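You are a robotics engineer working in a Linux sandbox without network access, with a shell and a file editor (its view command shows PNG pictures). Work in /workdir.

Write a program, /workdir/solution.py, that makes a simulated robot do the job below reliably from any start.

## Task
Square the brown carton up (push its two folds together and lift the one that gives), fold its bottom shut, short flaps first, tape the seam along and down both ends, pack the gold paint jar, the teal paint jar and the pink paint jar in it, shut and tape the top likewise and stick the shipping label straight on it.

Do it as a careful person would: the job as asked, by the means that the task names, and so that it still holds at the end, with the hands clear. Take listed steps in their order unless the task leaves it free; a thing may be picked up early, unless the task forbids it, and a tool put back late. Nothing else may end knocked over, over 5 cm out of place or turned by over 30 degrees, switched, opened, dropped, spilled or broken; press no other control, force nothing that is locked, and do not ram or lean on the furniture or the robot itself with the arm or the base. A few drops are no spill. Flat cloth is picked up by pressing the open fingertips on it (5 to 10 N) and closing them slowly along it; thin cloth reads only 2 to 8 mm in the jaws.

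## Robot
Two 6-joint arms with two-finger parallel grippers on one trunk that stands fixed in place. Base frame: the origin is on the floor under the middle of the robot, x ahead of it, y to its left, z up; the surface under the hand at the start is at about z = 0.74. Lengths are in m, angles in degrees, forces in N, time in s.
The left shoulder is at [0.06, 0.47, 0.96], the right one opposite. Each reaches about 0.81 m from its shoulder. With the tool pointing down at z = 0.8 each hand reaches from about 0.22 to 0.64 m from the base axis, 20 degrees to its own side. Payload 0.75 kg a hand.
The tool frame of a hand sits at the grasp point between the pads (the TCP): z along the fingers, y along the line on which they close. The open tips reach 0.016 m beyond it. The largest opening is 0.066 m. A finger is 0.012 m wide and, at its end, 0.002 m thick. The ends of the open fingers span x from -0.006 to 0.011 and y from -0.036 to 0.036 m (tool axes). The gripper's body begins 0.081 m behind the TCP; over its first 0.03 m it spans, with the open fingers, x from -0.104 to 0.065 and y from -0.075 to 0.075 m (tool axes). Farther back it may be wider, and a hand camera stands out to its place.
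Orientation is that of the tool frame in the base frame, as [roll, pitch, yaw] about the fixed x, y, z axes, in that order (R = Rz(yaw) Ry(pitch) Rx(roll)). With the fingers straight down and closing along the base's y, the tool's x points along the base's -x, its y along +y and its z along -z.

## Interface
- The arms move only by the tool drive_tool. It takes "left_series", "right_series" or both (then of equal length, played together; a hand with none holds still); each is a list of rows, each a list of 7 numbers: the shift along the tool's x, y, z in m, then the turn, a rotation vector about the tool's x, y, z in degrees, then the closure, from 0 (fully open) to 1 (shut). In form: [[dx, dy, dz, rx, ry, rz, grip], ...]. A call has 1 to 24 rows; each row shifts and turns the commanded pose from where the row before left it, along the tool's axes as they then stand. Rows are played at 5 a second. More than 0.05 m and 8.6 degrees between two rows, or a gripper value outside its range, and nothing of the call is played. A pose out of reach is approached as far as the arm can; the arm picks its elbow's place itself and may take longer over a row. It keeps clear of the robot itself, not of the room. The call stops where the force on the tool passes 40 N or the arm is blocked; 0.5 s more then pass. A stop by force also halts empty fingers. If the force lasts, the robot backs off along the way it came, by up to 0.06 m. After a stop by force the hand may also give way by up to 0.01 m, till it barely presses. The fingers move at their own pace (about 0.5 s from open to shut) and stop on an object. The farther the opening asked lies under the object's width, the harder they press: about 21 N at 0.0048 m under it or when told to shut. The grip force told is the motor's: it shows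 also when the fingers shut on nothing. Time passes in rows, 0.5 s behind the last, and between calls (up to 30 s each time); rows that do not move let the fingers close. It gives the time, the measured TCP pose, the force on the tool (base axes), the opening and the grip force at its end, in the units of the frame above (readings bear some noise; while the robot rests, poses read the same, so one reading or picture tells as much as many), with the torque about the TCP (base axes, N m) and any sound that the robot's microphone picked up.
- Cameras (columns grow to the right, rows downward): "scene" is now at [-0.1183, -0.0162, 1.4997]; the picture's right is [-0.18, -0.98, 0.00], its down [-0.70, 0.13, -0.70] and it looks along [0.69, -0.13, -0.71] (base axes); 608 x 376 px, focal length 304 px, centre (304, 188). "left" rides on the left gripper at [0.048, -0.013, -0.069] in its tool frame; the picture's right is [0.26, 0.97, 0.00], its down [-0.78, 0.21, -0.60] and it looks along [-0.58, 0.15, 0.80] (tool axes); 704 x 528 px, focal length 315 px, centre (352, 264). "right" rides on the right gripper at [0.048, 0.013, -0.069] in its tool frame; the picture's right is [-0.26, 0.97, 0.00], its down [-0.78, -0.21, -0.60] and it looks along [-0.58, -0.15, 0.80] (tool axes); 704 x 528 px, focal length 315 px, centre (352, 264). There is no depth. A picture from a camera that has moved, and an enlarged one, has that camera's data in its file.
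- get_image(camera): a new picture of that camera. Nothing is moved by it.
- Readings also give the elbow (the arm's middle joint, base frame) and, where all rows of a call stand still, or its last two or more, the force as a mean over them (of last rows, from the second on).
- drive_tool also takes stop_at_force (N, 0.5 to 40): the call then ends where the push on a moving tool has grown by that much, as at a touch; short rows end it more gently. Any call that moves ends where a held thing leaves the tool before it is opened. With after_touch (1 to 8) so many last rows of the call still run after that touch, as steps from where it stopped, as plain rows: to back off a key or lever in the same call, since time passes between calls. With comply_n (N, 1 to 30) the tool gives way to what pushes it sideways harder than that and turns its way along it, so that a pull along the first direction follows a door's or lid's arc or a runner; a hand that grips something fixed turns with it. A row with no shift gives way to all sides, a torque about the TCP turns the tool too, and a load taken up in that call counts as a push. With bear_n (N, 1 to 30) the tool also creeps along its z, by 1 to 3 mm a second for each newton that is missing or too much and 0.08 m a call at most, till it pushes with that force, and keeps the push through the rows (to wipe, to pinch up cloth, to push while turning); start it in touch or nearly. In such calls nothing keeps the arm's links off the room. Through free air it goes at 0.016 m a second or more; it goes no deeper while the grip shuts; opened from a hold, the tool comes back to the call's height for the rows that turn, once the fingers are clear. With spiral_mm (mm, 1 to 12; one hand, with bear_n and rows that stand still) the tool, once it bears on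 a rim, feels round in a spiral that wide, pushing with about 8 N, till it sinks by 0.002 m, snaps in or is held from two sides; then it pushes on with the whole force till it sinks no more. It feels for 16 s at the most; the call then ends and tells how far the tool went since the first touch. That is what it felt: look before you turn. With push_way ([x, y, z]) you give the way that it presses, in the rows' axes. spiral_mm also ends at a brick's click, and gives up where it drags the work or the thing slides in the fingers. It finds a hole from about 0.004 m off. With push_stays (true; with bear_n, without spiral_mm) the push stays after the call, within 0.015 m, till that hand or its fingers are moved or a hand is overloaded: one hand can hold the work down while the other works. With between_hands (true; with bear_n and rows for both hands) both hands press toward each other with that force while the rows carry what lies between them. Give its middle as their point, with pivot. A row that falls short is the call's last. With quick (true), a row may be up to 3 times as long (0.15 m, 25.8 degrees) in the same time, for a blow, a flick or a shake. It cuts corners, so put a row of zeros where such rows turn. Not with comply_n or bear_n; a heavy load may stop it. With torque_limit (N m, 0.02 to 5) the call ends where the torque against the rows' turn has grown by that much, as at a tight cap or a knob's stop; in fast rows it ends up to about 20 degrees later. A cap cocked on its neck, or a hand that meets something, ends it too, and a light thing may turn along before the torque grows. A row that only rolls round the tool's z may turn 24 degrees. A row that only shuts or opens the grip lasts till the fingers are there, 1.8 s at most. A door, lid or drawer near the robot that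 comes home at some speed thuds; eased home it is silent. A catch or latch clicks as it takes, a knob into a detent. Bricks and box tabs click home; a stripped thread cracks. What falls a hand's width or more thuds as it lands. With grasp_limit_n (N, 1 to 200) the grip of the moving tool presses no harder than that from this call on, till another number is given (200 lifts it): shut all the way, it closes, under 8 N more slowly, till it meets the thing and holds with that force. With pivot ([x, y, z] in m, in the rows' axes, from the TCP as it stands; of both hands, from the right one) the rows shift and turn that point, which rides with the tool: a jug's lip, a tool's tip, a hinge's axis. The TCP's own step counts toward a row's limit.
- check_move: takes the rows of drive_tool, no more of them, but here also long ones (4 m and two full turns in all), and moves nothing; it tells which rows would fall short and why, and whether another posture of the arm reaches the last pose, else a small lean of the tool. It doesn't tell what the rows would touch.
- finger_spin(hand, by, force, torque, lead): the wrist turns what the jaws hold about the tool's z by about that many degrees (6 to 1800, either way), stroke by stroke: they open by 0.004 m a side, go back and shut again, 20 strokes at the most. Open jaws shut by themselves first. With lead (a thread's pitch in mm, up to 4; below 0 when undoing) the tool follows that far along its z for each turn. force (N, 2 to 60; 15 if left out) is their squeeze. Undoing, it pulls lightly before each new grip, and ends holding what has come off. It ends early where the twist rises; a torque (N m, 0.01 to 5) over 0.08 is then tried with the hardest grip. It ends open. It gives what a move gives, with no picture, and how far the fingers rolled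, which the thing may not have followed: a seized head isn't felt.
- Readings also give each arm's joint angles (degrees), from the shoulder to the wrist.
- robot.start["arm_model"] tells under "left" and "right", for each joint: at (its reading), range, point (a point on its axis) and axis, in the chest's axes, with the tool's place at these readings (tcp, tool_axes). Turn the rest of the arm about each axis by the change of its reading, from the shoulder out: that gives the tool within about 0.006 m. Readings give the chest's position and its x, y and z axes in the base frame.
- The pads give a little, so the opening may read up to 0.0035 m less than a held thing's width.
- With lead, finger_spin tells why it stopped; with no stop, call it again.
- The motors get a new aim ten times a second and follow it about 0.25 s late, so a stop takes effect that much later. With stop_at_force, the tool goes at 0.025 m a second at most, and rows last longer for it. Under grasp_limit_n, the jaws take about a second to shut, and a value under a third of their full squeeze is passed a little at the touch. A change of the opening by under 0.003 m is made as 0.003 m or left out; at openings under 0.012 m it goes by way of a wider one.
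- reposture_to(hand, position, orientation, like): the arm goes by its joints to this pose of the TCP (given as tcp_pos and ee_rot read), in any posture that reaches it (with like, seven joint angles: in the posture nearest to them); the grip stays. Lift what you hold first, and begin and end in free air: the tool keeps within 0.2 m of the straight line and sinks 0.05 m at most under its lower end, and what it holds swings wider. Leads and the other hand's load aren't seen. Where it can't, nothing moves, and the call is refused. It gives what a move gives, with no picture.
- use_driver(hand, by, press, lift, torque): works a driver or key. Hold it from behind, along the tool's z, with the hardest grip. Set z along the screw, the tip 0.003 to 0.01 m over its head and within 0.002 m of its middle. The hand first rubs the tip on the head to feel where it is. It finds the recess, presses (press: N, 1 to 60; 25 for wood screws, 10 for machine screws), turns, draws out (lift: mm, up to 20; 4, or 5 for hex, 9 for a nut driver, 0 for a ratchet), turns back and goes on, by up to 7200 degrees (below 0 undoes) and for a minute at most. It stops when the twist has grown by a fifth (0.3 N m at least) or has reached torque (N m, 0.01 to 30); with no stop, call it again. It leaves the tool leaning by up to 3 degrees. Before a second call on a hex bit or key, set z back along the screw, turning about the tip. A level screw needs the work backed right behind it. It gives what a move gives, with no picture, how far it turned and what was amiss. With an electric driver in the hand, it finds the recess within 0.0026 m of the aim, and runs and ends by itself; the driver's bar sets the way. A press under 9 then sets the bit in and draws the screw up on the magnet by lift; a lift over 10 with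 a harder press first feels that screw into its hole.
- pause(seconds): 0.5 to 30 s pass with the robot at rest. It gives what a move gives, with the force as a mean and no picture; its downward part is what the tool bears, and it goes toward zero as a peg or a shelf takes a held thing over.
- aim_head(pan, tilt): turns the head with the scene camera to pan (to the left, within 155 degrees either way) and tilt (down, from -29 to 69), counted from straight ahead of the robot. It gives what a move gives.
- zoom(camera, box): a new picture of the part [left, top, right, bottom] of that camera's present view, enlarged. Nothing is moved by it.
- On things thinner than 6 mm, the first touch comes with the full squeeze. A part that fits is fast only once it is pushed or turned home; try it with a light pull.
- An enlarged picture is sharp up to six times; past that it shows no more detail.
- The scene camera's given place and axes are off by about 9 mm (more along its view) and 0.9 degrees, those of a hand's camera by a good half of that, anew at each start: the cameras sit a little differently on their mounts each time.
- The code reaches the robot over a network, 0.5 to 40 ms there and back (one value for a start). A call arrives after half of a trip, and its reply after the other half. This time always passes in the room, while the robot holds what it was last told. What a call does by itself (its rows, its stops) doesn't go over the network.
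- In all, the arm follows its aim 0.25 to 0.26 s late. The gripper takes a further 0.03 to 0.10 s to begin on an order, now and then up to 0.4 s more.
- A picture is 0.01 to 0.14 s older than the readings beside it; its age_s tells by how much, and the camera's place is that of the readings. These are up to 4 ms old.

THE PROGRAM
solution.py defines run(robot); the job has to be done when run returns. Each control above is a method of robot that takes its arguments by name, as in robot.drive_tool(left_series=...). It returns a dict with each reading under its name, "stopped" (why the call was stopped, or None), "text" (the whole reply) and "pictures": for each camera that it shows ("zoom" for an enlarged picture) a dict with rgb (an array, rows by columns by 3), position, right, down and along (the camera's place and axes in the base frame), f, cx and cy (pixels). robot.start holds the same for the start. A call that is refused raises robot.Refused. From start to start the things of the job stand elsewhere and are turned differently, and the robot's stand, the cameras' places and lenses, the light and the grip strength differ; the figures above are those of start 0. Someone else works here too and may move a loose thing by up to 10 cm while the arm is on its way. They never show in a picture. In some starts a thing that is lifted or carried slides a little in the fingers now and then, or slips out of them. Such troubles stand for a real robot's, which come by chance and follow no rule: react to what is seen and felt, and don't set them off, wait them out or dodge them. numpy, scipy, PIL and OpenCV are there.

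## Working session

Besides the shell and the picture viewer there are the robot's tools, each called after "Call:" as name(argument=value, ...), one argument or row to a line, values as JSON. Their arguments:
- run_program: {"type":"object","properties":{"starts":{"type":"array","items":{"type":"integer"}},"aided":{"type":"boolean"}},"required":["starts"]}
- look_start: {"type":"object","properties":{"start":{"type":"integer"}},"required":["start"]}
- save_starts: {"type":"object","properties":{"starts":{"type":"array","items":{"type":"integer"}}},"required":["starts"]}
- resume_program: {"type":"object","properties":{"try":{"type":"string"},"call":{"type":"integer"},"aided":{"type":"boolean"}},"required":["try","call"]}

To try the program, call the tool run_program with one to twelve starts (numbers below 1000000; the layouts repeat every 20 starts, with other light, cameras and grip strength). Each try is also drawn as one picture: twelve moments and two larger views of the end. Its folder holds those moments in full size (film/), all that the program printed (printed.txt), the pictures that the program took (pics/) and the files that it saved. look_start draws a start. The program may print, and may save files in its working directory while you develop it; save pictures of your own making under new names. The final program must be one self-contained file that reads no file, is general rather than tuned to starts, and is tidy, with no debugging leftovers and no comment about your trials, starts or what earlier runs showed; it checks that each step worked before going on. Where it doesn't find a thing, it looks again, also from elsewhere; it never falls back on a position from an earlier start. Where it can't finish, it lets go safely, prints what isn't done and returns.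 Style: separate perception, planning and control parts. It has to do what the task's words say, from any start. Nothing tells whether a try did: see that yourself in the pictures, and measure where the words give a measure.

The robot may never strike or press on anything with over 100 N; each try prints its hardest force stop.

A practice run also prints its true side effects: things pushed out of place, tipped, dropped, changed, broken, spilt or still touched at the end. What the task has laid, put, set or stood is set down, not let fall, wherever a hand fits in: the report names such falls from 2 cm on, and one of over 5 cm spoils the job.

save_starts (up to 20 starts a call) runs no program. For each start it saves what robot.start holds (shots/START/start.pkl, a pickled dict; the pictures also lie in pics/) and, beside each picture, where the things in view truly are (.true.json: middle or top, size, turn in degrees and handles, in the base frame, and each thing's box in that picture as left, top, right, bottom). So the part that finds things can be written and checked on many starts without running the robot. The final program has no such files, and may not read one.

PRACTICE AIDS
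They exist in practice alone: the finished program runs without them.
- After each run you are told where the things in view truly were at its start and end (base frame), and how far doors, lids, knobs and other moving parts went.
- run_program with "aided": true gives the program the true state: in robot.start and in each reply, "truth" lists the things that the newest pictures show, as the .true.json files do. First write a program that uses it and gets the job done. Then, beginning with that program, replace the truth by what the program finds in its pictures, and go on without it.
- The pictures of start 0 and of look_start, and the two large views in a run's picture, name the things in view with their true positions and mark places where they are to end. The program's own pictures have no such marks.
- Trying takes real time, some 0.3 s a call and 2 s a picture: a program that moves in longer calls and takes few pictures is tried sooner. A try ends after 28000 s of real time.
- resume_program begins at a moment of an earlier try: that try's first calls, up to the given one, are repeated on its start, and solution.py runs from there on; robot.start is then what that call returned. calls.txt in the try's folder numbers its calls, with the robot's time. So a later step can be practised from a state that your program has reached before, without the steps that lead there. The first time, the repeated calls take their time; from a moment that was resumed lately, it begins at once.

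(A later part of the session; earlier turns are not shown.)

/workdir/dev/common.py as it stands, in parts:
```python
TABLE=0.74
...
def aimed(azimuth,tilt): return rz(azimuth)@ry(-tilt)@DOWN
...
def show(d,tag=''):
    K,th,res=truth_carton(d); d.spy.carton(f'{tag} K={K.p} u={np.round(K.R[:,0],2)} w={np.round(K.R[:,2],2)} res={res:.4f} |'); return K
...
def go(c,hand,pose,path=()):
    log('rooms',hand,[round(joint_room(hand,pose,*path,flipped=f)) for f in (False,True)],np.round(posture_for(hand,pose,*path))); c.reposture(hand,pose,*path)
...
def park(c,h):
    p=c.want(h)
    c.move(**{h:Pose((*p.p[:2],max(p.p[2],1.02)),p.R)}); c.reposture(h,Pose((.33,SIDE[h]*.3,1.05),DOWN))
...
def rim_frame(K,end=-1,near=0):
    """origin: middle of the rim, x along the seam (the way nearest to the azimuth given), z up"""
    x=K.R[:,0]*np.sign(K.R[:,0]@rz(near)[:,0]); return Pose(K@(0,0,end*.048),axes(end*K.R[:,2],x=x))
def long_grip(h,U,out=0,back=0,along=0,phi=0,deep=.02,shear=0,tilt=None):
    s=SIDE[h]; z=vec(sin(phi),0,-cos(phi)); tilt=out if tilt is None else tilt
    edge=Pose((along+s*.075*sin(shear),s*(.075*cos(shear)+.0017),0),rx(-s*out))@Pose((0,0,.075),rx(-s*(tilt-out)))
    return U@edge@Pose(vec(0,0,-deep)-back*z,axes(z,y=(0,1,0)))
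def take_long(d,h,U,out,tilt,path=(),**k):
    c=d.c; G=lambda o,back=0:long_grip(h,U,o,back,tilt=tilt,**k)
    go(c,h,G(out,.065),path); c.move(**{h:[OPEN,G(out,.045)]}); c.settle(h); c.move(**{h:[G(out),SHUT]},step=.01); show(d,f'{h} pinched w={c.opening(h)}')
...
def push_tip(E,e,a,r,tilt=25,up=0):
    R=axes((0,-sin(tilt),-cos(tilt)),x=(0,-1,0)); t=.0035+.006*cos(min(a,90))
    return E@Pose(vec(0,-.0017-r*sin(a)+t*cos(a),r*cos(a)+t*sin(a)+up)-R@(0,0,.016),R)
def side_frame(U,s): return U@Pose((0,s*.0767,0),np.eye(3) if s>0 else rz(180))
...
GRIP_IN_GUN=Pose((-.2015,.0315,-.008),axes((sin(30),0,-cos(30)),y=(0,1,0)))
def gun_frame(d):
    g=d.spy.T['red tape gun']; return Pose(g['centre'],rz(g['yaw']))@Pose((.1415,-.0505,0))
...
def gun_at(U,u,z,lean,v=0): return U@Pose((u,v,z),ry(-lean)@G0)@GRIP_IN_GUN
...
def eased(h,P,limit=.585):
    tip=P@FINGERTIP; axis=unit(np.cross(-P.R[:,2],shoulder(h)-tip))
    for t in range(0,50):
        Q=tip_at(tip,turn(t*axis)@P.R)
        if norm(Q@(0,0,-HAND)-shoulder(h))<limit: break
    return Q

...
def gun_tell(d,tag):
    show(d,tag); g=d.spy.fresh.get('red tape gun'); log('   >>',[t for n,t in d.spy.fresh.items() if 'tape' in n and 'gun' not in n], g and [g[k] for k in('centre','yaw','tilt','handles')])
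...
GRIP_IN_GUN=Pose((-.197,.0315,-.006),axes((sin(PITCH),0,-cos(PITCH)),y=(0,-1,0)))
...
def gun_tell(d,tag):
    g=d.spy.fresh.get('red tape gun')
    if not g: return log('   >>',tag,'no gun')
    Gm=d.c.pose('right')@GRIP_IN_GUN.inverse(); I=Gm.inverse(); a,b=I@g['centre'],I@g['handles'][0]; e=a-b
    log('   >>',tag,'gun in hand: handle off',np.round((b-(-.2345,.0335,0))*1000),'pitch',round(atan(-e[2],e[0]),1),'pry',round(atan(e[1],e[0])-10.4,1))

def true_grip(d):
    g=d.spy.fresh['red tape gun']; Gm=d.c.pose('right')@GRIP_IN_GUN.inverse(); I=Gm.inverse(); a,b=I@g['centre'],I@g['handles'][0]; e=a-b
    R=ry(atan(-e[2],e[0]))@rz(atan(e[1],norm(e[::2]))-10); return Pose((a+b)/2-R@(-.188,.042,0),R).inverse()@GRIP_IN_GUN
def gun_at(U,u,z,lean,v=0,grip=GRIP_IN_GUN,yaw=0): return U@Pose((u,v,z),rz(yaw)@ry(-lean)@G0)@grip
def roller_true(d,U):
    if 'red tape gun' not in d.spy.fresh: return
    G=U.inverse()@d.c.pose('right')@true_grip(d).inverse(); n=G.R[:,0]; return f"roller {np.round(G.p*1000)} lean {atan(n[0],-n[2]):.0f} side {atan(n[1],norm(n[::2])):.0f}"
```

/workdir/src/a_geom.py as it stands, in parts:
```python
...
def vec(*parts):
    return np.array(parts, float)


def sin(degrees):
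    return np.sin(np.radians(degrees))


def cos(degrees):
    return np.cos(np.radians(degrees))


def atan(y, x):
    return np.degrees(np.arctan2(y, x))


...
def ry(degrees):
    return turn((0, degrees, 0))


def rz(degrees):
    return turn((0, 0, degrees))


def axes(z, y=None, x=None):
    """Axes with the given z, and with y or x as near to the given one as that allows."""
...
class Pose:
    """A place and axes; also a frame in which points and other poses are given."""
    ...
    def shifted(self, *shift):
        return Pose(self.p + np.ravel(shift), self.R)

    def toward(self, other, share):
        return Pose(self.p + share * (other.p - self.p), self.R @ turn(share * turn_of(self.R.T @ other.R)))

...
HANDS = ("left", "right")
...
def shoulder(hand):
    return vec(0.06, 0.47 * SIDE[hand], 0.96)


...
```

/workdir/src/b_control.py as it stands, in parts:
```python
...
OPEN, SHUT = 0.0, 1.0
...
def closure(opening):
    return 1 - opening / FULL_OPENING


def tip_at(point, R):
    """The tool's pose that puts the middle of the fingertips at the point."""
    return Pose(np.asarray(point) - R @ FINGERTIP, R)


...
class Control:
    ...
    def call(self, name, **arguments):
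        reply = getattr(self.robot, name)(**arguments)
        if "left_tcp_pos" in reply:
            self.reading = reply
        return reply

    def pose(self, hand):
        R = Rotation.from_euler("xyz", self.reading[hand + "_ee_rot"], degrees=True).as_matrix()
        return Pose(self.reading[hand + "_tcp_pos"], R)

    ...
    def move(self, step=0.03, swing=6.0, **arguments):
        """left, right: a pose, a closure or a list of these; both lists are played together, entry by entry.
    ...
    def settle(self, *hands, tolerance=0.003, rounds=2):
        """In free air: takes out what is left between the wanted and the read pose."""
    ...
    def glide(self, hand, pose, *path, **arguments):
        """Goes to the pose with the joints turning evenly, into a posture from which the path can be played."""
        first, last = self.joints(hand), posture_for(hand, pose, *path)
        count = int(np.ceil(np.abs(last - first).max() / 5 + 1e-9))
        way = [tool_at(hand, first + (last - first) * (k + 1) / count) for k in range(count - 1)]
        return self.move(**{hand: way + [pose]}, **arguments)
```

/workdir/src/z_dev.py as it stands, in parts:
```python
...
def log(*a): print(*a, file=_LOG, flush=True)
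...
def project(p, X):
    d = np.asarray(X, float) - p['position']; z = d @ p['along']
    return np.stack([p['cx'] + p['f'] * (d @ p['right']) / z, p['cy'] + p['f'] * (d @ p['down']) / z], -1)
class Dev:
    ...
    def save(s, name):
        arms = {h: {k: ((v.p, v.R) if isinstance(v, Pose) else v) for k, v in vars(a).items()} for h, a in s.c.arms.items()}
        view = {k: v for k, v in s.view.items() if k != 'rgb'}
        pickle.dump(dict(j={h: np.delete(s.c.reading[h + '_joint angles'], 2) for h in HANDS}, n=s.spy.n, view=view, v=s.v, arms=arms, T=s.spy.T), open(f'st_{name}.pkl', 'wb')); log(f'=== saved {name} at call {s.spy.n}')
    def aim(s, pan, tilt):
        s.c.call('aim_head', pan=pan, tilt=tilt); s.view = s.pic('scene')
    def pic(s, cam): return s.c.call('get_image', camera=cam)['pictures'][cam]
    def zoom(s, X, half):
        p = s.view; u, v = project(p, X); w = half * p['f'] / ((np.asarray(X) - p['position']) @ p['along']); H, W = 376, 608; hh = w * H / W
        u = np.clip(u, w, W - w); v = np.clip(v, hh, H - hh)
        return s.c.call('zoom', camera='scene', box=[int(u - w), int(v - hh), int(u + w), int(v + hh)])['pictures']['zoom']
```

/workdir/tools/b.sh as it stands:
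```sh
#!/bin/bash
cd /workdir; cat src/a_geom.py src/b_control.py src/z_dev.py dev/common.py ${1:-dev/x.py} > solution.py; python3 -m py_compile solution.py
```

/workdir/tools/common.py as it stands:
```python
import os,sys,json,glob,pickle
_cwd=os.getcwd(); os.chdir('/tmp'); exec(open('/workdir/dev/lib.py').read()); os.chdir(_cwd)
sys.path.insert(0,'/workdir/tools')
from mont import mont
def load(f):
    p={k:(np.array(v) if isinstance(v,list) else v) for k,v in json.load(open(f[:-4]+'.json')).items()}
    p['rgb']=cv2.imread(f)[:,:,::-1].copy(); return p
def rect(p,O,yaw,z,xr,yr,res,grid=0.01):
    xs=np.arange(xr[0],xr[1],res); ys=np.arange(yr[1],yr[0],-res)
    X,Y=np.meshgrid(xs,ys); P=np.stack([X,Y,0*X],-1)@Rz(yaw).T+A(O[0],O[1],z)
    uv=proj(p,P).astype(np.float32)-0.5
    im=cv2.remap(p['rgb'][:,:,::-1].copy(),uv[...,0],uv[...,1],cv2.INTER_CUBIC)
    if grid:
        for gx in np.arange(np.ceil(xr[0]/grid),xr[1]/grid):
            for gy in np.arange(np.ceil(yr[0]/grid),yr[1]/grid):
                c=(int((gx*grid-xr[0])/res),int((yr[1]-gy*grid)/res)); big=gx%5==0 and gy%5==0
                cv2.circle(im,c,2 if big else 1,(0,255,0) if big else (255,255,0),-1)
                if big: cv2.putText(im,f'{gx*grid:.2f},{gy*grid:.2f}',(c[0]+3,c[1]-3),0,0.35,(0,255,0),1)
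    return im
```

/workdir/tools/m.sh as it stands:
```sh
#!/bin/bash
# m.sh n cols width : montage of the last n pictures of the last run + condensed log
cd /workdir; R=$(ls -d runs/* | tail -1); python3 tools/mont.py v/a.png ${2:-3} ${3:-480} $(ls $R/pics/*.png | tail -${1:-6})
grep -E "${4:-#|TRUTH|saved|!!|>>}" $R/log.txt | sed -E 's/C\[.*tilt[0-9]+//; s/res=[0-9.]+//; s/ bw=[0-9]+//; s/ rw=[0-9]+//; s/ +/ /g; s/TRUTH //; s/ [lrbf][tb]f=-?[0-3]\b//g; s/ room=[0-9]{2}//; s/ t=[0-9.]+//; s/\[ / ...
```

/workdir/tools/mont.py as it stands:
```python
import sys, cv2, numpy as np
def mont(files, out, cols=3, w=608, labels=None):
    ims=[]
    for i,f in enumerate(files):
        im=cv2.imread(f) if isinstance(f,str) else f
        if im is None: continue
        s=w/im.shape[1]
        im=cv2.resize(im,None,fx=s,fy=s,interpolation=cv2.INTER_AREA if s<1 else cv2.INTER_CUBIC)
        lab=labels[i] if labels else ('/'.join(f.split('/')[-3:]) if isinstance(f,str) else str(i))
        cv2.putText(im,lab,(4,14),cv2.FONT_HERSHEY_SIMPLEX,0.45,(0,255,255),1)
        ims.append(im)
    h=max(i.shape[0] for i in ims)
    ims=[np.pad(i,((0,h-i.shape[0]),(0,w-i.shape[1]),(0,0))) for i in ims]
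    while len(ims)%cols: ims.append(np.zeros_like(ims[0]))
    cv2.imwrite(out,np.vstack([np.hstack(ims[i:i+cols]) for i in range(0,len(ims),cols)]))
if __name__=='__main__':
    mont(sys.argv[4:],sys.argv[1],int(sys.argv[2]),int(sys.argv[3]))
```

Call:
resume_program(
  try="057_start10",
  call=191,
  aided=true,
)

```text
start 10: the program ran to its end; ended at 457 s after 24 calls; force stops 0; side effects: order carton back bottom is still touched; order gun is still touched; picture: runs/061_start10/film.png
truly, at the start (base frame, m): brown carton middle [0.402, 0.021, 0.742], turned -88.0 degrees; gold paint jar middle [0.402, 0.213, 0.772], turned -104.0 degrees; brown carton inside top [0.36, 0.02, 0.818], turned -88.0 degrees; teal paint jar middle [0.441, 0.288, 0.772], turned -21.0 degrees; pink paint jar middle [0.544, 0.166, 0.772], turned 41.0 degrees; shipping label middle [0.601, 0.278, 0.815], turned -87.0 degrees; brown carton back bottom flap middle [0.32, -0.131, 0.751], turned to 0.0 degrees (shut 90.0, open 0.0); brown carton back wall middle [0.406, -0.129, 0.751], turned to 178.0 degrees (shut 90.0, open 0.0); brown carton front bottom flap middle [0.316, 0.019, 0.742], turned to 0.0 degrees (shut 90.0, open 0.0); brown carton left bottom flap middle [0.319, 0.054, 0.748], turned to 0.0 degrees (shut 90.0, open 0.0); brown carton left wall middle [0.401, 0.056, 0.748], turned to 2.0 degrees (shut 90.0, open 0.0); brown carton back top flap middle [0.492, -0.127, 0.751], turned to 0.0 degrees (shut 90.0, open 0.0); brown carton front top flap middle [0.488, 0.023, 0.742], turned to 0.0 degrees (shut 90.0, open 0.0); brown carton left top flap middle [0.484, 0.058, 0.748], turned to 0.0 degrees (shut 90.0, open 0.0); purple t-shirt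 middle [0.449, 0.453, 0.761], its own corners (two of the hem, then the upper outer ends) [[0.406, 0.445, 0.745], [0.392, 0.472, 0.742], [0.435, 0.408, 0.741], [0.392, 0.527, 0.741]], the middle of its top edge [0.488, 0.442, 0.746], 27% lying open; label feeder middle [0.627, 0.279, 0.777], turned -87.0 degrees
truly, at the end (base frame, m): brown carton middle [0.298, -0.092, 0.864], turned -48.0 degrees; gold paint jar middle [0.337, 0.337, 0.772], turned -93.0 degrees; brown carton inside top [0.355, -0.04, 0.906], turned -48.0 degrees; teal paint jar middle [0.502, 0.326, 0.772], turned -21.0 degrees; pink paint jar middle [0.554, 0.181, 0.772], turned 31.0 degrees; shipping label middle [0.601, 0.278, 0.815], turned -87.0 degrees; brown carton back bottom flap middle [0.388, -0.019, 0.912], turned to 90.3 degrees (shut 90.0, open 0.0); brown carton back wall middle [0.416, 0.006, 0.864], turned to 92.6 degrees (shut 90.0, open 0.0); brown carton right bottom flap middle [0.408, -0.096, 0.908], turned to 90.0 degrees (shut 90.0, open 0.0); red tape gun middle [0.201, 0.066, 1.061], turned -75.0 degrees; brown carton left bottom flap middle [0.306, 0.011, 0.908], turned to 90.0 degrees (shut 90.0, open 0.0); brown carton front bottom flap middle [0.321, -0.071, 0.935], turned to 53.2 degrees (shut 90.0, open 0.0); brown carton right wall middle [0.432, -0.126, 0.864], turned to 87.4 degrees (shut 90.0, open 0.0); brown carton right top flap middle [0.432, -0.126, 0.781], turned to -1.0 degrees (shut 90.0, open 0.0); brown carton front top flap middle [0.3, -0.09, 0.778], turned to 3.6 degrees (shut 90.0, open 0.0); carton leaflet middle [0.744, -0.025, 0.873], turned -89.0 degrees
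truly, parts that move: brown carton back bottom flap turns from 90 (shut) to 0 (open) degrees: 0 at the start, 0 to 90.3 on the way, 90.3 at the end; brown carton back wall turns from 90 (shut) to 0 (open) degrees: 178 at the start, 92.1 to 178 on the way, 92.6 at the end; brown carton front bottom flap turns from 90 (shut) to 0 (open) degrees: 0 at the start, 0 to 90.3 on the way, 53.2 at the end; brown carton left bottom flap turns from 90 (shut) to 0 (open) degrees: 0 at the start, 0 to 90 on the way, 90 at the end; brown carton left wall turns from 90 (shut) to 0 (open) degrees: 2 at the start, 2 to 87.9 on the way, 87.4 at the end; brown carton back top flap turns from 90 (shut) to 0 (open) degrees: 0 at the start, -2.6 to 0 on the way, -2.6 at the end; brown carton front top flap turns from 90 (shut) to 0 (open) degrees: 0 at the start, 0 to 11.6 on the way, 3.6 at the end; brown carton left top flap turns from 90 (shut) to 0 (open) degrees: 0 at the start, 0 to 1 on the way, 0.9 at the end
```

```bash
cd /workdir; tools/m.sh 6 3 480 '>>|!!|TRUTH|saved|#[0-9]* t=[0-9.]* l'
```

```text
 start K=[0.3655 -0.052 0.8641] u=[-0.68 0.73 -0.01] w=[0.02 0. -1. ] | bbf=88 fbf=90 ftf=10 lbf=90 lw=87 rbf=90
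 >> (0.14, -0.036, -38) roller [142. 0. -38.] lean -38 side -0
 >> (0.098, -0.036, -38) roller [127. 0. -55.] lean -31 side 0
 >> (0.098, 0.01, -36) roller [127. -2. -14.] lean -28 side -0
 >> (0.1, 0.01, -28) roller [127. 0. -8.] lean -20 side -0
 !! None ['heard: rip']
 >> (0.04, 0.008, 0) roller [114. -6. 11.] lean 19 side -2
 K=[0.3621 -0.0529 0.8643] u=[-0.68 0.74 -0.02] w=[0.03 0. -1. ] | bbf=88 fbf=90 ftf=12 lbf=90 lw=88 rbf=90
#199 l p=[0.402 -0. 0.946] e=[-1 0 0] r=[0 0 0] F=[-13 10 -2] w=0.0 g=17
 left up K=[0.3558 -0.039 0.864 ] u=[-0.68 0.73 0. ] w=[0. 0. -1.] | bbf=86 fbf=90 lbf=90 lw=87 rbf=90
#200 l p=[0.402 -0.003 0.937] e=[-1 -3 25] r=[-2 -1 0] F=[-1 5 25] w=0.0 g=18
 left down K=[0.3552 -0.042 0.8639] u=[-0.67 0.74 0. ] w=[-0. 0. -1.] | bbf=90 fbf=90 lbf=90 lw=87 rbf=90
 !! None ['heard: snap']
 >> (-0.1, 0.008, 52) roller [-121. -113. -2.] lean 52 side -29
 K=[0.356 -0.043 0.864] u=[-0.67 0.74 -0. ] w=[0. -0. -1.] | bbf=90 fbf=53 ftf=4 lbf=90 lw=87 rbf=90
=== saved topend at call 203
 >> (-0.108, -0.006, 55) roller [-126. -117. -23.] lean 54 side -28
 >> (-0.105, -0.04, 55) roller [-134. -123. -45.] lean 55 side -33
 K=[0.3566 -0.043 0.864 ] u=[-0.67 0.74 -0. ] w=[0. 0. -1.] | bbf=90 fbf=53 lbf=90 lw=87 rbf=90
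=== saved down at call 206
 >> (-0.11, -0.045, 45) roller [-149. -96. -48.] lean 43 side -27
 >> (-0.115, -0.045, 35) roller [-157. -103. -41.] lean 34 side -30
 >> (-0.12, -0.045, 25) roller [-160. -111. -30.] lean 24 side -32
 >> (-0.125, -0.045, 15) roller [-165. -112. -23.] lean 13 side -33
 >> (-0.16, -0.055, 15) roller [-187. -113. -36.] lean 14 side -34
 K=[0.357 -0.043 0.864] u=[-0.67 0.74 0. ] w=[0. 0. -1.] | bbf=90 fbf=53 lbf=90 lw=87 rbf=90
 >> (-0.18, 0.03, 25) roller [-184. -68. 5.] lean 25 side -12
 K=[0.357 -0.043 0.864] u=[-0.67 0.74 0. ] w=[0. 0. -1.] | bbf=90 fbf=53 lbf=90 lw=87 rbf=90
=== saved taped at call 215
```

View /workdir/v/a.png

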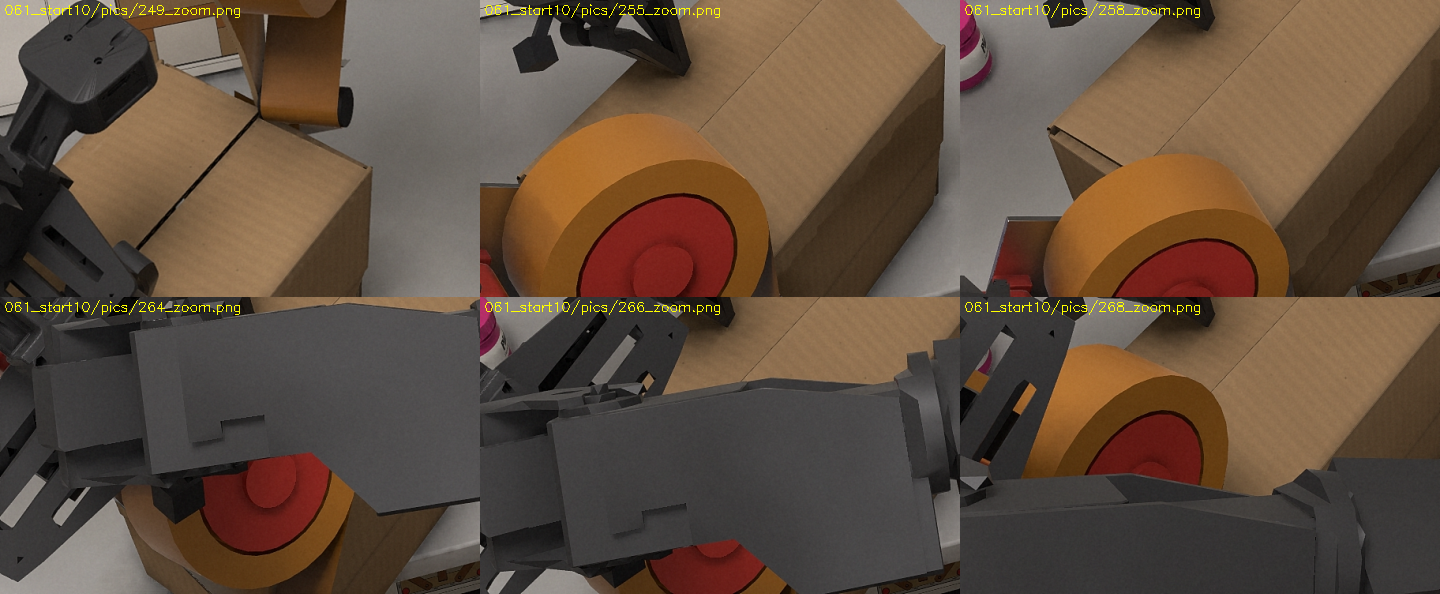

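```bash
cd /workdir; grep -E '#19[2-8]|#20[12]' runs/061_start10/log.txt | cut -c1-120; cat > dev/x.py <<'E'
def run(robot):
    d=Dev(robot,'/workdir/runs/057_start10/st_gun.pkl'); c=d.c
    K=show(d,'start'); U=rim_frame(K,near=-45); g=true_grip(d) if robot.start['text'] else GRIP_IN_GUN
    c.move(right=gun_at(U,.17,.05,-10,grip=g))
    for yaw,l in ((75,-20),(-50,-25)):
        c.move(right=gun_at(U,.12,.06,l,grip=g,yaw=yaw)); X=U@(.12,0,.06); d.zoom(X+(0,0,.02),.075); log('   >>',roller_true(d,U))
        p=d.pic('left'); u,v=project(p,X); c.call('zoom',camera='left',box=[int(u-90),int(v-60),int(u+90),int(v+75)])
E
tools/b.sh; python3 tools/dry.py
```

```text
#192 t=404.6 r p=[ 0.575 -0.26   1.022] e=[1 0 2] r=[0 0 0] F=[-16   0  -6] w=0.0217 g=23 room=44
#193 t=407.1 r p=[ 0.552 -0.238  1.022] e=[ 6 -9  2] r=[-1 -2  0] F=[18 -2 -3] w=0.0227 g=21 room=49
#194 t=410.0 r p=[ 0.544 -0.232  1.071] e=[ 3 -7  0] r=[-1 -2  0] F=[ 4 -3 -9] w=0.0232 g=22 room=52
#195 t=413.1 r p=[ 0.53  -0.214  1.09 ] e=[ 2 -4 -1] r=[-1 -1  0] F=[16  2 -2] w=0.0232 g=22 room=56
#196 t=418.4 r p=[ 0.458 -0.137  1.111] e=[ 6 -8 -8] r=[-4 -3  1] F=[13  0 -4] w=0.0262 g=22 room=66
#197 t=420.9 r p=[ 0.425 -0.104  1.126] e=[ 3 -5 -2] r=[-4 -3  1] F=[ 1 -8 -4] w=0.0275 g=21 room=66
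#201 t=432.3 r p=[0.288 0.04  1.096] e=[ -9   3 -18] r=[-2 -1  0] F=[ -3 -18  -9] w=0.0217 g=22 room=47
#202 t=436.8 r p=[0.203 0.113 1.038] e=[ -5 -21 -35] r=[-2 -1  0] F=[  1 -11  -4] w=0.0217 g=22 room=-99
call 2 right room 12 far 0.0 [ 0.438 -0.122  1.11 ] [ 25.  44.  28.  60. 114. -62.]
dry ok 10 calls
```

```bash
cd /workdir; sed -i 's/((75,-20),(-50,-25))/((55,5),(-50,-25))/' dev/x.py; tools/b.sh; python3 tools/dry.py
```

```text
dry ok 10 calls
```

Call:
resume_program(
  try="057_start10",
  call=191,
  aided=true,
)

```text
start 10: the program ran to its end; ended at 412 s after 9 calls; force stops 0; side effects: order carton back bottom is still touched; order carton front bottom is still touched; order gun is still touched; picture: runs/062_start10/film.png
truly, at the start (base frame, m): brown carton middle [0.402, 0.021, 0.742], turned -88.0 degrees; gold paint jar middle [0.402, 0.213, 0.772], turned -104.0 degrees; brown carton inside top [0.36, 0.02, 0.818], turned -88.0 degrees; teal paint jar middle [0.441, 0.288, 0.772], turned -21.0 degrees; pink paint jar middle [0.544, 0.166, 0.772], turned 41.0 degrees; shipping label middle [0.601, 0.278, 0.815], turned -87.0 degrees; brown carton back bottom flap middle [0.32, -0.131, 0.751], turned to 0.0 degrees (shut 90.0, open 0.0); brown carton back wall middle [0.406, -0.129, 0.751], turned to 178.0 degrees (shut 90.0, open 0.0); brown carton front bottom flap middle [0.316, 0.019, 0.742], turned to 0.0 degrees (shut 90.0, open 0.0); brown carton left bottom flap middle [0.319, 0.054, 0.748], turned to 0.0 degrees (shut 90.0, open 0.0); brown carton left wall middle [0.401, 0.056, 0.748], turned to 2.0 degrees (shut 90.0, open 0.0); brown carton back top flap middle [0.492, -0.127, 0.751],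 turned to 0.0 degrees (shut 90.0, open 0.0); brown carton front top flap middle [0.488, 0.023, 0.742], turned to 0.0 degrees (shut 90.0, open 0.0); brown carton left top flap middle [0.484, 0.058, 0.748], turned to 0.0 degrees (shut 90.0, open 0.0); purple t-shirt middle [0.449, 0.453, 0.761], its own corners (two of the hem, then the upper outer ends) [[0.406, 0.445, 0.745], [0.392, 0.472, 0.742], [0.435, 0.408, 0.741], [0.392, 0.527, 0.741]], the middle of its top edge [0.488, 0.442, 0.746], 27% lying open; label feeder middle [0.627, 0.279, 0.777], turned -87.0 degrees
truly, at the end (base frame, m): brown carton middle [0.307, -0.102, 0.863], turned -47.0 degrees; gold paint jar middle [0.337, 0.337, 0.772], turned -93.0 degrees; brown carton inside top [0.362, -0.05, 0.906], turned -47.0 degrees; teal paint jar middle [0.502, 0.326, 0.772], turned -21.0 degrees; shipping label middle [0.601, 0.278, 0.815], turned -87.0 degrees; brown carton left bottom flap middle [0.313, 0.001, 0.907], turned to 90.0 degrees (shut 90.0, open 0.0); brown carton front bottom flap middle [0.334, -0.076, 0.911], turned to 90.3 degrees (shut 90.0, open 0.0); brown carton back bottom flap middle [0.395, -0.029, 0.914], turned to 87.8 degrees (shut 90.0, open 0.0); red tape gun middle [0.426, -0.239, 1.079], turned 79.0 degrees; brown carton left wall middle [0.289, 0.03, 0.863], turned to 87.4 degrees (shut 90.0, open 0.0); brown carton back wall middle [0.424, -0.003, 0.865], turned to 92.6 degrees (shut 90.0, open 0.0); brown carton right bottom flap middle [0.416, -0.105, 0.909], turned to 90.1 degrees (shut 90.0, open 0.0); brown carton right wall middle [0.441, -0.134, 0.865], turned to 87.4 degrees (shut 90.0, open 0.0); brown carton left top flap middle [0.291, 0.03, 0.78], turned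 to 1.0 degrees (shut 90.0, open 0.0); brown carton front top flap middle [0.313, -0.097, 0.777], turned to 10.3 degrees (shut 90.0, open 0.0); brown carton right top flap middle [0.443, -0.135, 0.783], turned to -1.1 degrees (shut 90.0, open 0.0)
truly, parts that move: brown carton back bottom flap turns from 90 (shut) to 0 (open) degrees: 0 at the start, 0 to 87.8 on the way, 87.8 at the end; brown carton back wall turns from 90 (shut) to 0 (open) degrees: 178 at the start, 92.6 to 178 on the way, 92.6 at the end; brown carton front bottom flap turns from 90 (shut) to 0 (open) degrees: 0 at the start, 0 to 90.3 on the way, 90.3 at the end; brown carton left bottom flap turns from 90 (shut) to 0 (open) degrees: 0 at the start, 0 to 90 on the way, 90 at the end; brown carton left wall turns from 90 (shut) to 0 (open) degrees: 2 at the start, 2 to 87.4 on the way, 87.4 at the end; brown carton back top flap turns from 90 (shut) to 0 (open) degrees: 0 at the start, 0 to 0 on the way, 0 at the end; brown carton front top flap turns from 90 (shut) to 0 (open) degrees: 0 at the start, 0 to 10.3 on the way, 10.3 at the end; brown carton left top flap turns from 90 (shut) to 0 (open) degrees: 0 at the start, 0 to 1 on the way, 1 at the end
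```

```bash
cd /workdir; python3 tools/mont.py v/a.png 2 640 $(ls runs/062_start10/pics/*zoom.png | tail -4)
```

```text
(no output)
```

View /workdir/v/a.png

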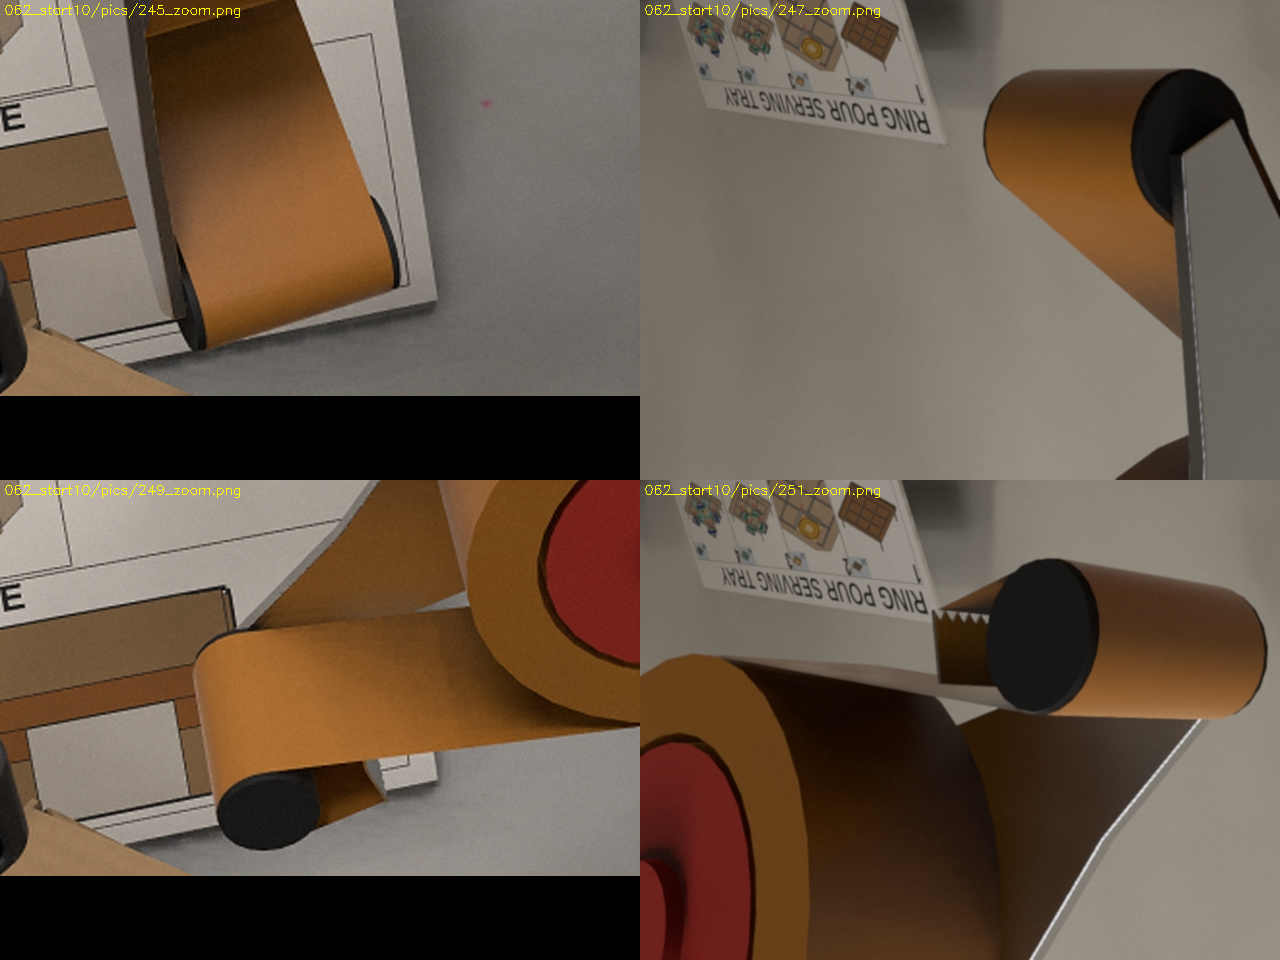

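```bash
cd /workdir; grep -E '#|!!|TRY' runs/060_start10/log.txt | cut -c1-110 | sed 's/p=\[[^]]*\]//; s/ \+/ /g' | awk '/TRY/{print; n=0; next} {n++; if(n==2||/!!/)print}'; python3 - <<'E'
from PIL import Image
import glob
print(glob.glob('/workdir/v/*')[:40])
E
```

```text
 >> TRY 0.108 -20 -0.06 -7
#193 t=405.9 r e=[ 5 -6 -1] r=[-2 -2 0] F=[15 1 -2] w=0.022 g=21 room=62
 >> TRY 0.108 -20 -0.06 7
#197 t=412.4 r e=[ 5 -6 0] r=[-1 -2 0] F=[18 2 -2] w=0.0225 g=22 room=53
 >> TRY 0.122 -30 -0.03 -5
#201 t=418.5 r e=[ 1 -3 1] r=[-1 -1 0] F=[17 2 -2] w=0.022 g=22 room=55
 >> TRY 0.117 -30 -0.03 -5
#205 t=424.3 r e=[ 3 -5 0] r=[ 0 -1 0] F=[17 0 -3] w=0.022 g=22 room=55
 >> TRY 0.112 -30 -0.03 -5
#209 t=430.2 r e=[ 4 -7 2] r=[-1 -2 0] F=[18 -1 -3] w=0.0225 g=22 room=56
 >> TRY 0.107 -30 -0.03 -5
#213 t=436.5 r e=[ 4 -6 2] r=[-1 -2 0] F=[17 0 -2] w=0.023 g=22 room=56
 !! None ['heard: rip']
['/workdir/v/a.png', '/workdir/v/b.png']
```

```bash
cd /workdir; cat > dev/x.py <<'E'
def run(robot):
    d=Dev(robot,'/workdir/runs/057_start10/st_gun.pkl'); c=d.c
    K=show(d,'start'); U=rim_frame(K,near=-45); g=true_grip(d) if robot.start['text'] else GRIP_IN_GUN
    G=lambda u,z,l:gun_at(U,u,z,l,grip=g,yaw=yaw)
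    for l,z,yaw,us in ((-58,-.058,0,(.115,.105,.095)),(-58,-.022,0,(.12,.115,.11,.105,.1,.095,.09)),(-45,-.022,0,(.115,.11,.105,.1,.095))):
        log('   >> TRY',l,z,yaw)
        c.move(right=G(.14,z,l),step=.02); g=true_grip(d) if robot.start['text'] else g; c.move(right=G(.135,z,l))
        for u in us:
            c.move(right=G(u,z,l),step=.003); log('   >>',u,roller_true(d,U)); t=c.reading['text']
            if 'heard' in t: return
        c.move(right=G(.165,z,l),step=.008); show(d)
        if 'heard' in c.reading['text']: return
E
tools/b.sh; python3 tools/dry.py
```

```text
dry ok 24 calls
```

Call:
resume_program(
  try="057_start10",
  call=191,
  aided=true,
)

```text
start 10: the program ran to its end; ended at 418 s after 10 calls; force stops 0; side effects: order carton back bottom is still touched; order carton front bottom is still touched; order gun is still touched; picture: runs/063_start10/film.png
truly, at the start (base frame, m): brown carton middle [0.402, 0.021, 0.742], turned -88.0 degrees; gold paint jar middle [0.402, 0.213, 0.772], turned -104.0 degrees; brown carton inside top [0.36, 0.02, 0.818], turned -88.0 degrees; teal paint jar middle [0.441, 0.288, 0.772], turned -21.0 degrees; pink paint jar middle [0.544, 0.166, 0.772], turned 41.0 degrees; shipping label middle [0.601, 0.278, 0.815], turned -87.0 degrees; brown carton back bottom flap middle [0.32, -0.131, 0.751], turned to 0.0 degrees (shut 90.0, open 0.0); brown carton back wall middle [0.406, -0.129, 0.751], turned to 178.0 degrees (shut 90.0, open 0.0); brown carton front bottom flap middle [0.316, 0.019, 0.742], turned to 0.0 degrees (shut 90.0, open 0.0); brown carton left bottom flap middle [0.319, 0.054, 0.748], turned to 0.0 degrees (shut 90.0, open 0.0); brown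 carton left wall middle [0.401, 0.056, 0.748], turned to 2.0 degrees (shut 90.0, open 0.0); brown carton back top flap middle [0.492, -0.127, 0.751], turned to 0.0 degrees (shut 90.0, open 0.0); brown carton front top flap middle [0.488, 0.023, 0.742], turned to 0.0 degrees (shut 90.0, open 0.0); brown carton left top flap middle [0.484, 0.058, 0.748], turned to 0.0 degrees (shut 90.0, open 0.0); purple t-shirt middle [0.449, 0.453, 0.761], its own corners (two of the hem, then the upper outer ends) [[0.406, 0.445, 0.745], [0.392, 0.472, 0.742], [0.435, 0.408, 0.741], [0.392, 0.527, 0.741]], the middle of its top edge [0.488, 0.442, 0.746], 27% lying open; label feeder middle [0.627, 0.279, 0.777], turned -87.0 degrees
truly, at the end (base frame, m): brown carton middle [0.308, -0.102, 0.863], turned -45.0 degrees; gold paint jar middle [0.337, 0.337, 0.772], turned -93.0 degrees; brown carton inside top [0.362, -0.049, 0.906], turned -45.0 degrees; teal paint jar middle [0.502, 0.326, 0.772], turned -21.0 degrees; shipping label middle [0.601, 0.278, 0.815], turned -87.0 degrees; brown carton left bottom flap middle [0.312, 0.001, 0.907], turned to 90.0 degrees (shut 90.0, open 0.0); brown carton front bottom flap middle [0.335, -0.076, 0.911], turned to 90.3 degrees (shut 90.0, open 0.0); brown carton back bottom flap middle [0.394, -0.026, 0.914], turned to 87.6 degrees (shut 90.0, open 0.0); red tape gun middle [0.549, -0.25, 0.926], turned 131.0 degrees; brown carton left wall middle [0.287, 0.029, 0.863], turned to 87.4 degrees (shut 90.0, open 0.0); brown carton back wall middle [0.422, 0.001, 0.864], turned to 92.6 degrees (shut 90.0, open 0.0); brown carton right bottom flap middle [0.417, -0.102, 0.908], turned to 90.1 degrees (shut 90.0, open 0.0); brown carton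 right wall middle [0.443, -0.13, 0.864], turned to 87.4 degrees (shut 90.0, open 0.0); brown carton left top flap middle [0.288, 0.029, 0.781], turned to 0.9 degrees (shut 90.0, open 0.0); brown carton front top flap middle [0.314, -0.097, 0.777], turned to 10.5 degrees (shut 90.0, open 0.0); brown carton right top flap middle [0.444, -0.131, 0.782], turned to -1.1 degrees (shut 90.0, open 0.0)
truly, parts that move: brown carton back bottom flap turns from 90 (shut) to 0 (open) degrees: 0 at the start, 0 to 87.8 on the way, 87.6 at the end; brown carton back wall turns from 90 (shut) to 0 (open) degrees: 178 at the start, 92.6 to 178 on the way, 92.6 at the end; brown carton front bottom flap turns from 90 (shut) to 0 (open) degrees: 0 at the start, 0 to 90.3 on the way, 90.3 at the end; brown carton left bottom flap turns from 90 (shut) to 0 (open) degrees: 0 at the start, 0 to 90 on the way, 90 at the end; brown carton left wall turns from 90 (shut) to 0 (open) degrees: 2 at the start, 2 to 87.4 on the way, 87.4 at the end; brown carton back top flap turns from 90 (shut) to 0 (open) degrees: 0 at the start, 0 to 0 on the way, 0 at the end; brown carton front top flap turns from 90 (shut) to 0 (open) degrees: 0 at the start, 0 to 10.5 on the way, 10.5 at the end; brown carton left top flap turns from 90 (shut) to 0 (open) degrees: 0 at the start, 0 to 1 on the way, 0.9 at the end
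```

```bash
cd /workdir; tools/m.sh 1 1 200 | sed 's/p=\[[^]]*\]//' | paste -sd' ' | sed 's/#/\n#/g'
```

```text
 start K=[0.3655 -0.052 0.8641] u=[-0.68 0.73 -0.01] w=[0.02 0. -1. ] | bbf=88 fbf=90 ftf=10 lbf=90 lw=87 rbf=90  >> TRY -58 -0.058 0 
#192 r  e=[3 -1 4] r=[0 -1 0] F=[-16 1 -2] w=0.0217 g=22 
#193 r  e=[4 -2 3] r=[0 -1 0] F=[19 -1 -8] w=0.0217 g=22 
#194 r  e=[6 -8 2] r=[0 -1 0] F=[19 -4 -7] w=0.0217 g=22  >> 0.115 roller [127. 2. -61.] lean -56 side 1 
#195 r  e=[10 -14 4] r=[-1 -2 -1] F=[20 -7 -8] w=0.022 g=22  >> 0.105 roller [127. 2. -67.] lean -54 side 1 
#196 r  e=[10 -13 4] r=[-1 -2 -1] F=[20 -6 -7] w=0.0235 g=22  >> 0.095 roller [124. 5. -83.] lean -49 side 2 
#197 r  e=[3 -1 4] r=[0 -1 0] F=[-18 2 -2] w=0.0232 g=21  K=[0.3649 -0.0506 0.8636] u=[-0.7 0.71 -0. ] w=[0.01 0. -1. ] | bbf=88 fbf=90 ftf=10 lbf=90 lw=87 rbf=90  >> TRY -58 -0.022 0 
#198 r  e=[2 -2 3] r=[0 -1 0] F=[19 -1 -6] w=0.0232 g=22 
#199 r  e=[2 -1 5] r=[0 -1 0] F=[-12 2 -2] w=0.0232 g=22 
#200 r  e=[3 -3 2] r=[0 -1 0] F=[18 -2 -7] w=0.0232 g=22  >> 0.12 roller [125. 3. -24.] lean -57 side 1 
#201 r  e=[5 -7 4] r=[0 -2 -1] F=[20 -4 -6] w=0.0232 g=22  !! None ['heard: rip']  >> 0.115 roller [125. 2. -24.] lean -57 side 1
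```

```bash
cd /workdir
cat >> dev/common.py <<'E'
def grip_at(p,x=-.197,z=-.006): return Pose((x,.0315,z),axes((sin(p),0,-cos(p)),y=(0,-1,0)))
GRIP_IN_GUN=grip_at(61)
def gun_plan(G):
    g=grip_at(35); p=G@g.p; az=atan(*(p-shoulder('right'))[1::-1]); yaw=max(G.yaw,az+16)
    def at(a,dyaw=0,up=0,tool=None):
        R=rz(yaw+dyaw)@ry(a); foot=R@(vec(.012,.0315,-.029)-g.p)
        return Pose((*p[:2],TABLE-foot[2]+up),rz(yaw+dyaw)@ry(a-26 if tool is None else tool)@g.R)
    return [at(0,up=.065,tool=0),at(0,tool=0)],[at(a,a*.5,tool=0) for a in (10,20,30,34)],[at(50,35,.05),at(65,70,.1),at(65,100,.14),at(65,130,.14)]
def take_gun(d):
    c=d.c; d.aim(-55,50); G=gun_frame(d); d.v['G']=(G.p,G.R); down,rise,spin=gun_plan(G); d.aim(-25,50)
    go(c,'right',Pose(down[0].p+(0,0,.16),aimed(0,10))); c.move(right=OPEN); c.glide('right',down[0].shifted(0,0,.04),*down,*rise)
    c.move(right=down[0].toward(down[1],.15)); c.settle('right'); c.move(right=[down[1],SHUT,SHUT],step=.015); c.move(right=[SHUT,SHUT],grasp_limit_n=9); gun_tell(d,'gripped')
    c.move(right=rise[:2],step=.015); gun_tell(d,'20'); c.move(right=rise[2:],step=.015); gun_tell(d,'34'); d.zoom(G.p-(.12,0,-.07),.2)
    c.move(right=[SHUT,SHUT],grasp_limit_n=200); c.move(right=spin,step=.025,swing=7); gun_tell(d,'spun')
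def fold_longs(d,U,u0=-.045):
    c=d.c; RL=aimed(U.yaw-12,32)
    def L(a,r=.052,up=0):
        t=.0035+.002*cos(min(a,90))+(.075-r)*.4*max(0,cos(min(a*1.6,90)))
        return tip_at(side_frame(U@Pose((u0,0,0)),1)@(0,-.0017-r*sin(a)+t*cos(a),r*cos(a)+t*sin(a)+up),RL)
    def T(a,r=.045,tilt=45,u=u0+.016,**k): return eased('right',push_tip(side_frame(U@Pose((u,0,0)),-1),-1,a,r,tilt=tilt,**k))
    go(c,'left',L(-30,.07,up=.03),[L(90)]); go(c,'right',T(-30,.07,up=.03),[T(90)])
    c.move(left=[SHUT,L(-22,.055)],right=[SHUT,T(-25,.055)]); c.settle(*HANDS)
    lead=lambda P,a:P.shifted(U.R@vec(0,-.008*cos(a),-.005*sin(a)))
    for As in ((0,15,30,45,60),(75,90)):
        c.move(left=[lead(L(a),a) for a in As],right=[T(a) for a in As],step=.006); show(d,f'flap {As}')
    c.move(left=L(90,up=-.008),right=T(90,up=-.012),step=.006); show(d,'pressed')
    H=lambda v,z,u=u0:tip_at(U@(u,v,z),RL)
    c.move(left=[closure(.02),H(.018,-.004),closure(.04),H(.008,-.004),closure(.05),H(0,-.004)],step=.006); show(d,'left over seam')
    c.move(left=Pose((*c.pose('left').p[:2],H(0,-.013).p[2]),RL),step=.006); d.zoom(U.p,.22)
    c.move(right=[T(90,up=.01),T(30,.07,up=.03),T(0,.1,up=.06)]); return show(d,'RES left holds')
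E
cat > dev/x.py <<'E'
def run(robot):
    d=Dev(robot,'/workdir/runs/051_start10/st_crimped.pkl'); c=d.c
    park(c,'left'); park(c,'right')
    K=show(d,'start'); U=rim_frame(K,near=-90); U2=Pose((.365,-.11,U.p[2]),rz(-35))
    G=lambda h,U,out,back=0:long_grip(h,U,out,back)
    take_long(d,'right',U,0,6,[G('right',U.toward(U2,t),6) for t in (0,.5,1)])
    c.move(right=[G('right',U.toward(U2,t).shifted(0,0,.012),6) for t in np.linspace(0,1,4)]+[G('right',U2,3)],step=.015)
    c.move(right=[OPEN,G('right',U2,3,.06)],step=.015); K=show(d,'released'); d.save('yawed')
    U=rim_frame(K,near=-45) if robot.start['text'] else U2
    K=fold_longs(d,U); d.save('held'); U=rim_frame(K,near=-45) if robot.start['text'] else U2
    take_gun(d); G=lambda u,z,l:gun_at(U,u,z,l,grip=GRIP_IN_GUN)
    c.glide('right',G(.18,.03,-25),G(.15,-.04,-25)); gun_tell(d,'over'); d.aim(-15,45)
    c.move(right=G(.16,-.03,-25),step=.02,swing=4); c.settle('right'); gun_tell(d,'behind'); d.zoom(U@(.15,0,.1),.25); d.pic('right'); d.pic('left'); d.save('gun')
    if not robot.start['text']: c.move(right=[G(*p) for p in ((.1,-.04,-30),(.1,.02,-25),(.04,.01,0),(-.1,.01,52),(-.11,-.04,55),(-.12,-.04,15))])
E
tools/b.sh; python3 tools/dry.py
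```

```text
call 14 right room 4 far 0 [ 0.273 -0.189  0.965] [ 51. -20. 141.  11.  15. 167.]
call 15 right room 8 far 0 [ 0.274 -0.19   0.978] [ 51. -22. 140.  11.  15. 167.]
call 16 right room 8 far 0 [ 0.273 -0.19   0.962] [ 51. -19. 141.  11.  15. 167.]
call 17 right room 7 far 0 [ 0.314 -0.131  0.949] [ 52.  -4. 129.  12.  10. 166.]
call 18 right room 10 far 0 [ 0.316 -0.128  0.918] [ 52.   1. 131.  22.   5. 156.]
call 23 right room 0 far 0 [ 0.288 -0.172  1.091] [ 51. -24. 119.   4.  39. 175.]
call 43 right room 23 far 0.0 [ 0.577 -0.279  1.083] [  8.  42.  27.  37. 103. -26.]
call 44 right room 23 far 0.0 [ 0.579 -0.274  1.083] [  8.  43.  27.  39. 102. -29.]
call 47 right room 23 far 0.0 [ 0.589 -0.26   1.059] [  9.  43.  33.  37.  96. -32.]
dry ok 54 calls
```

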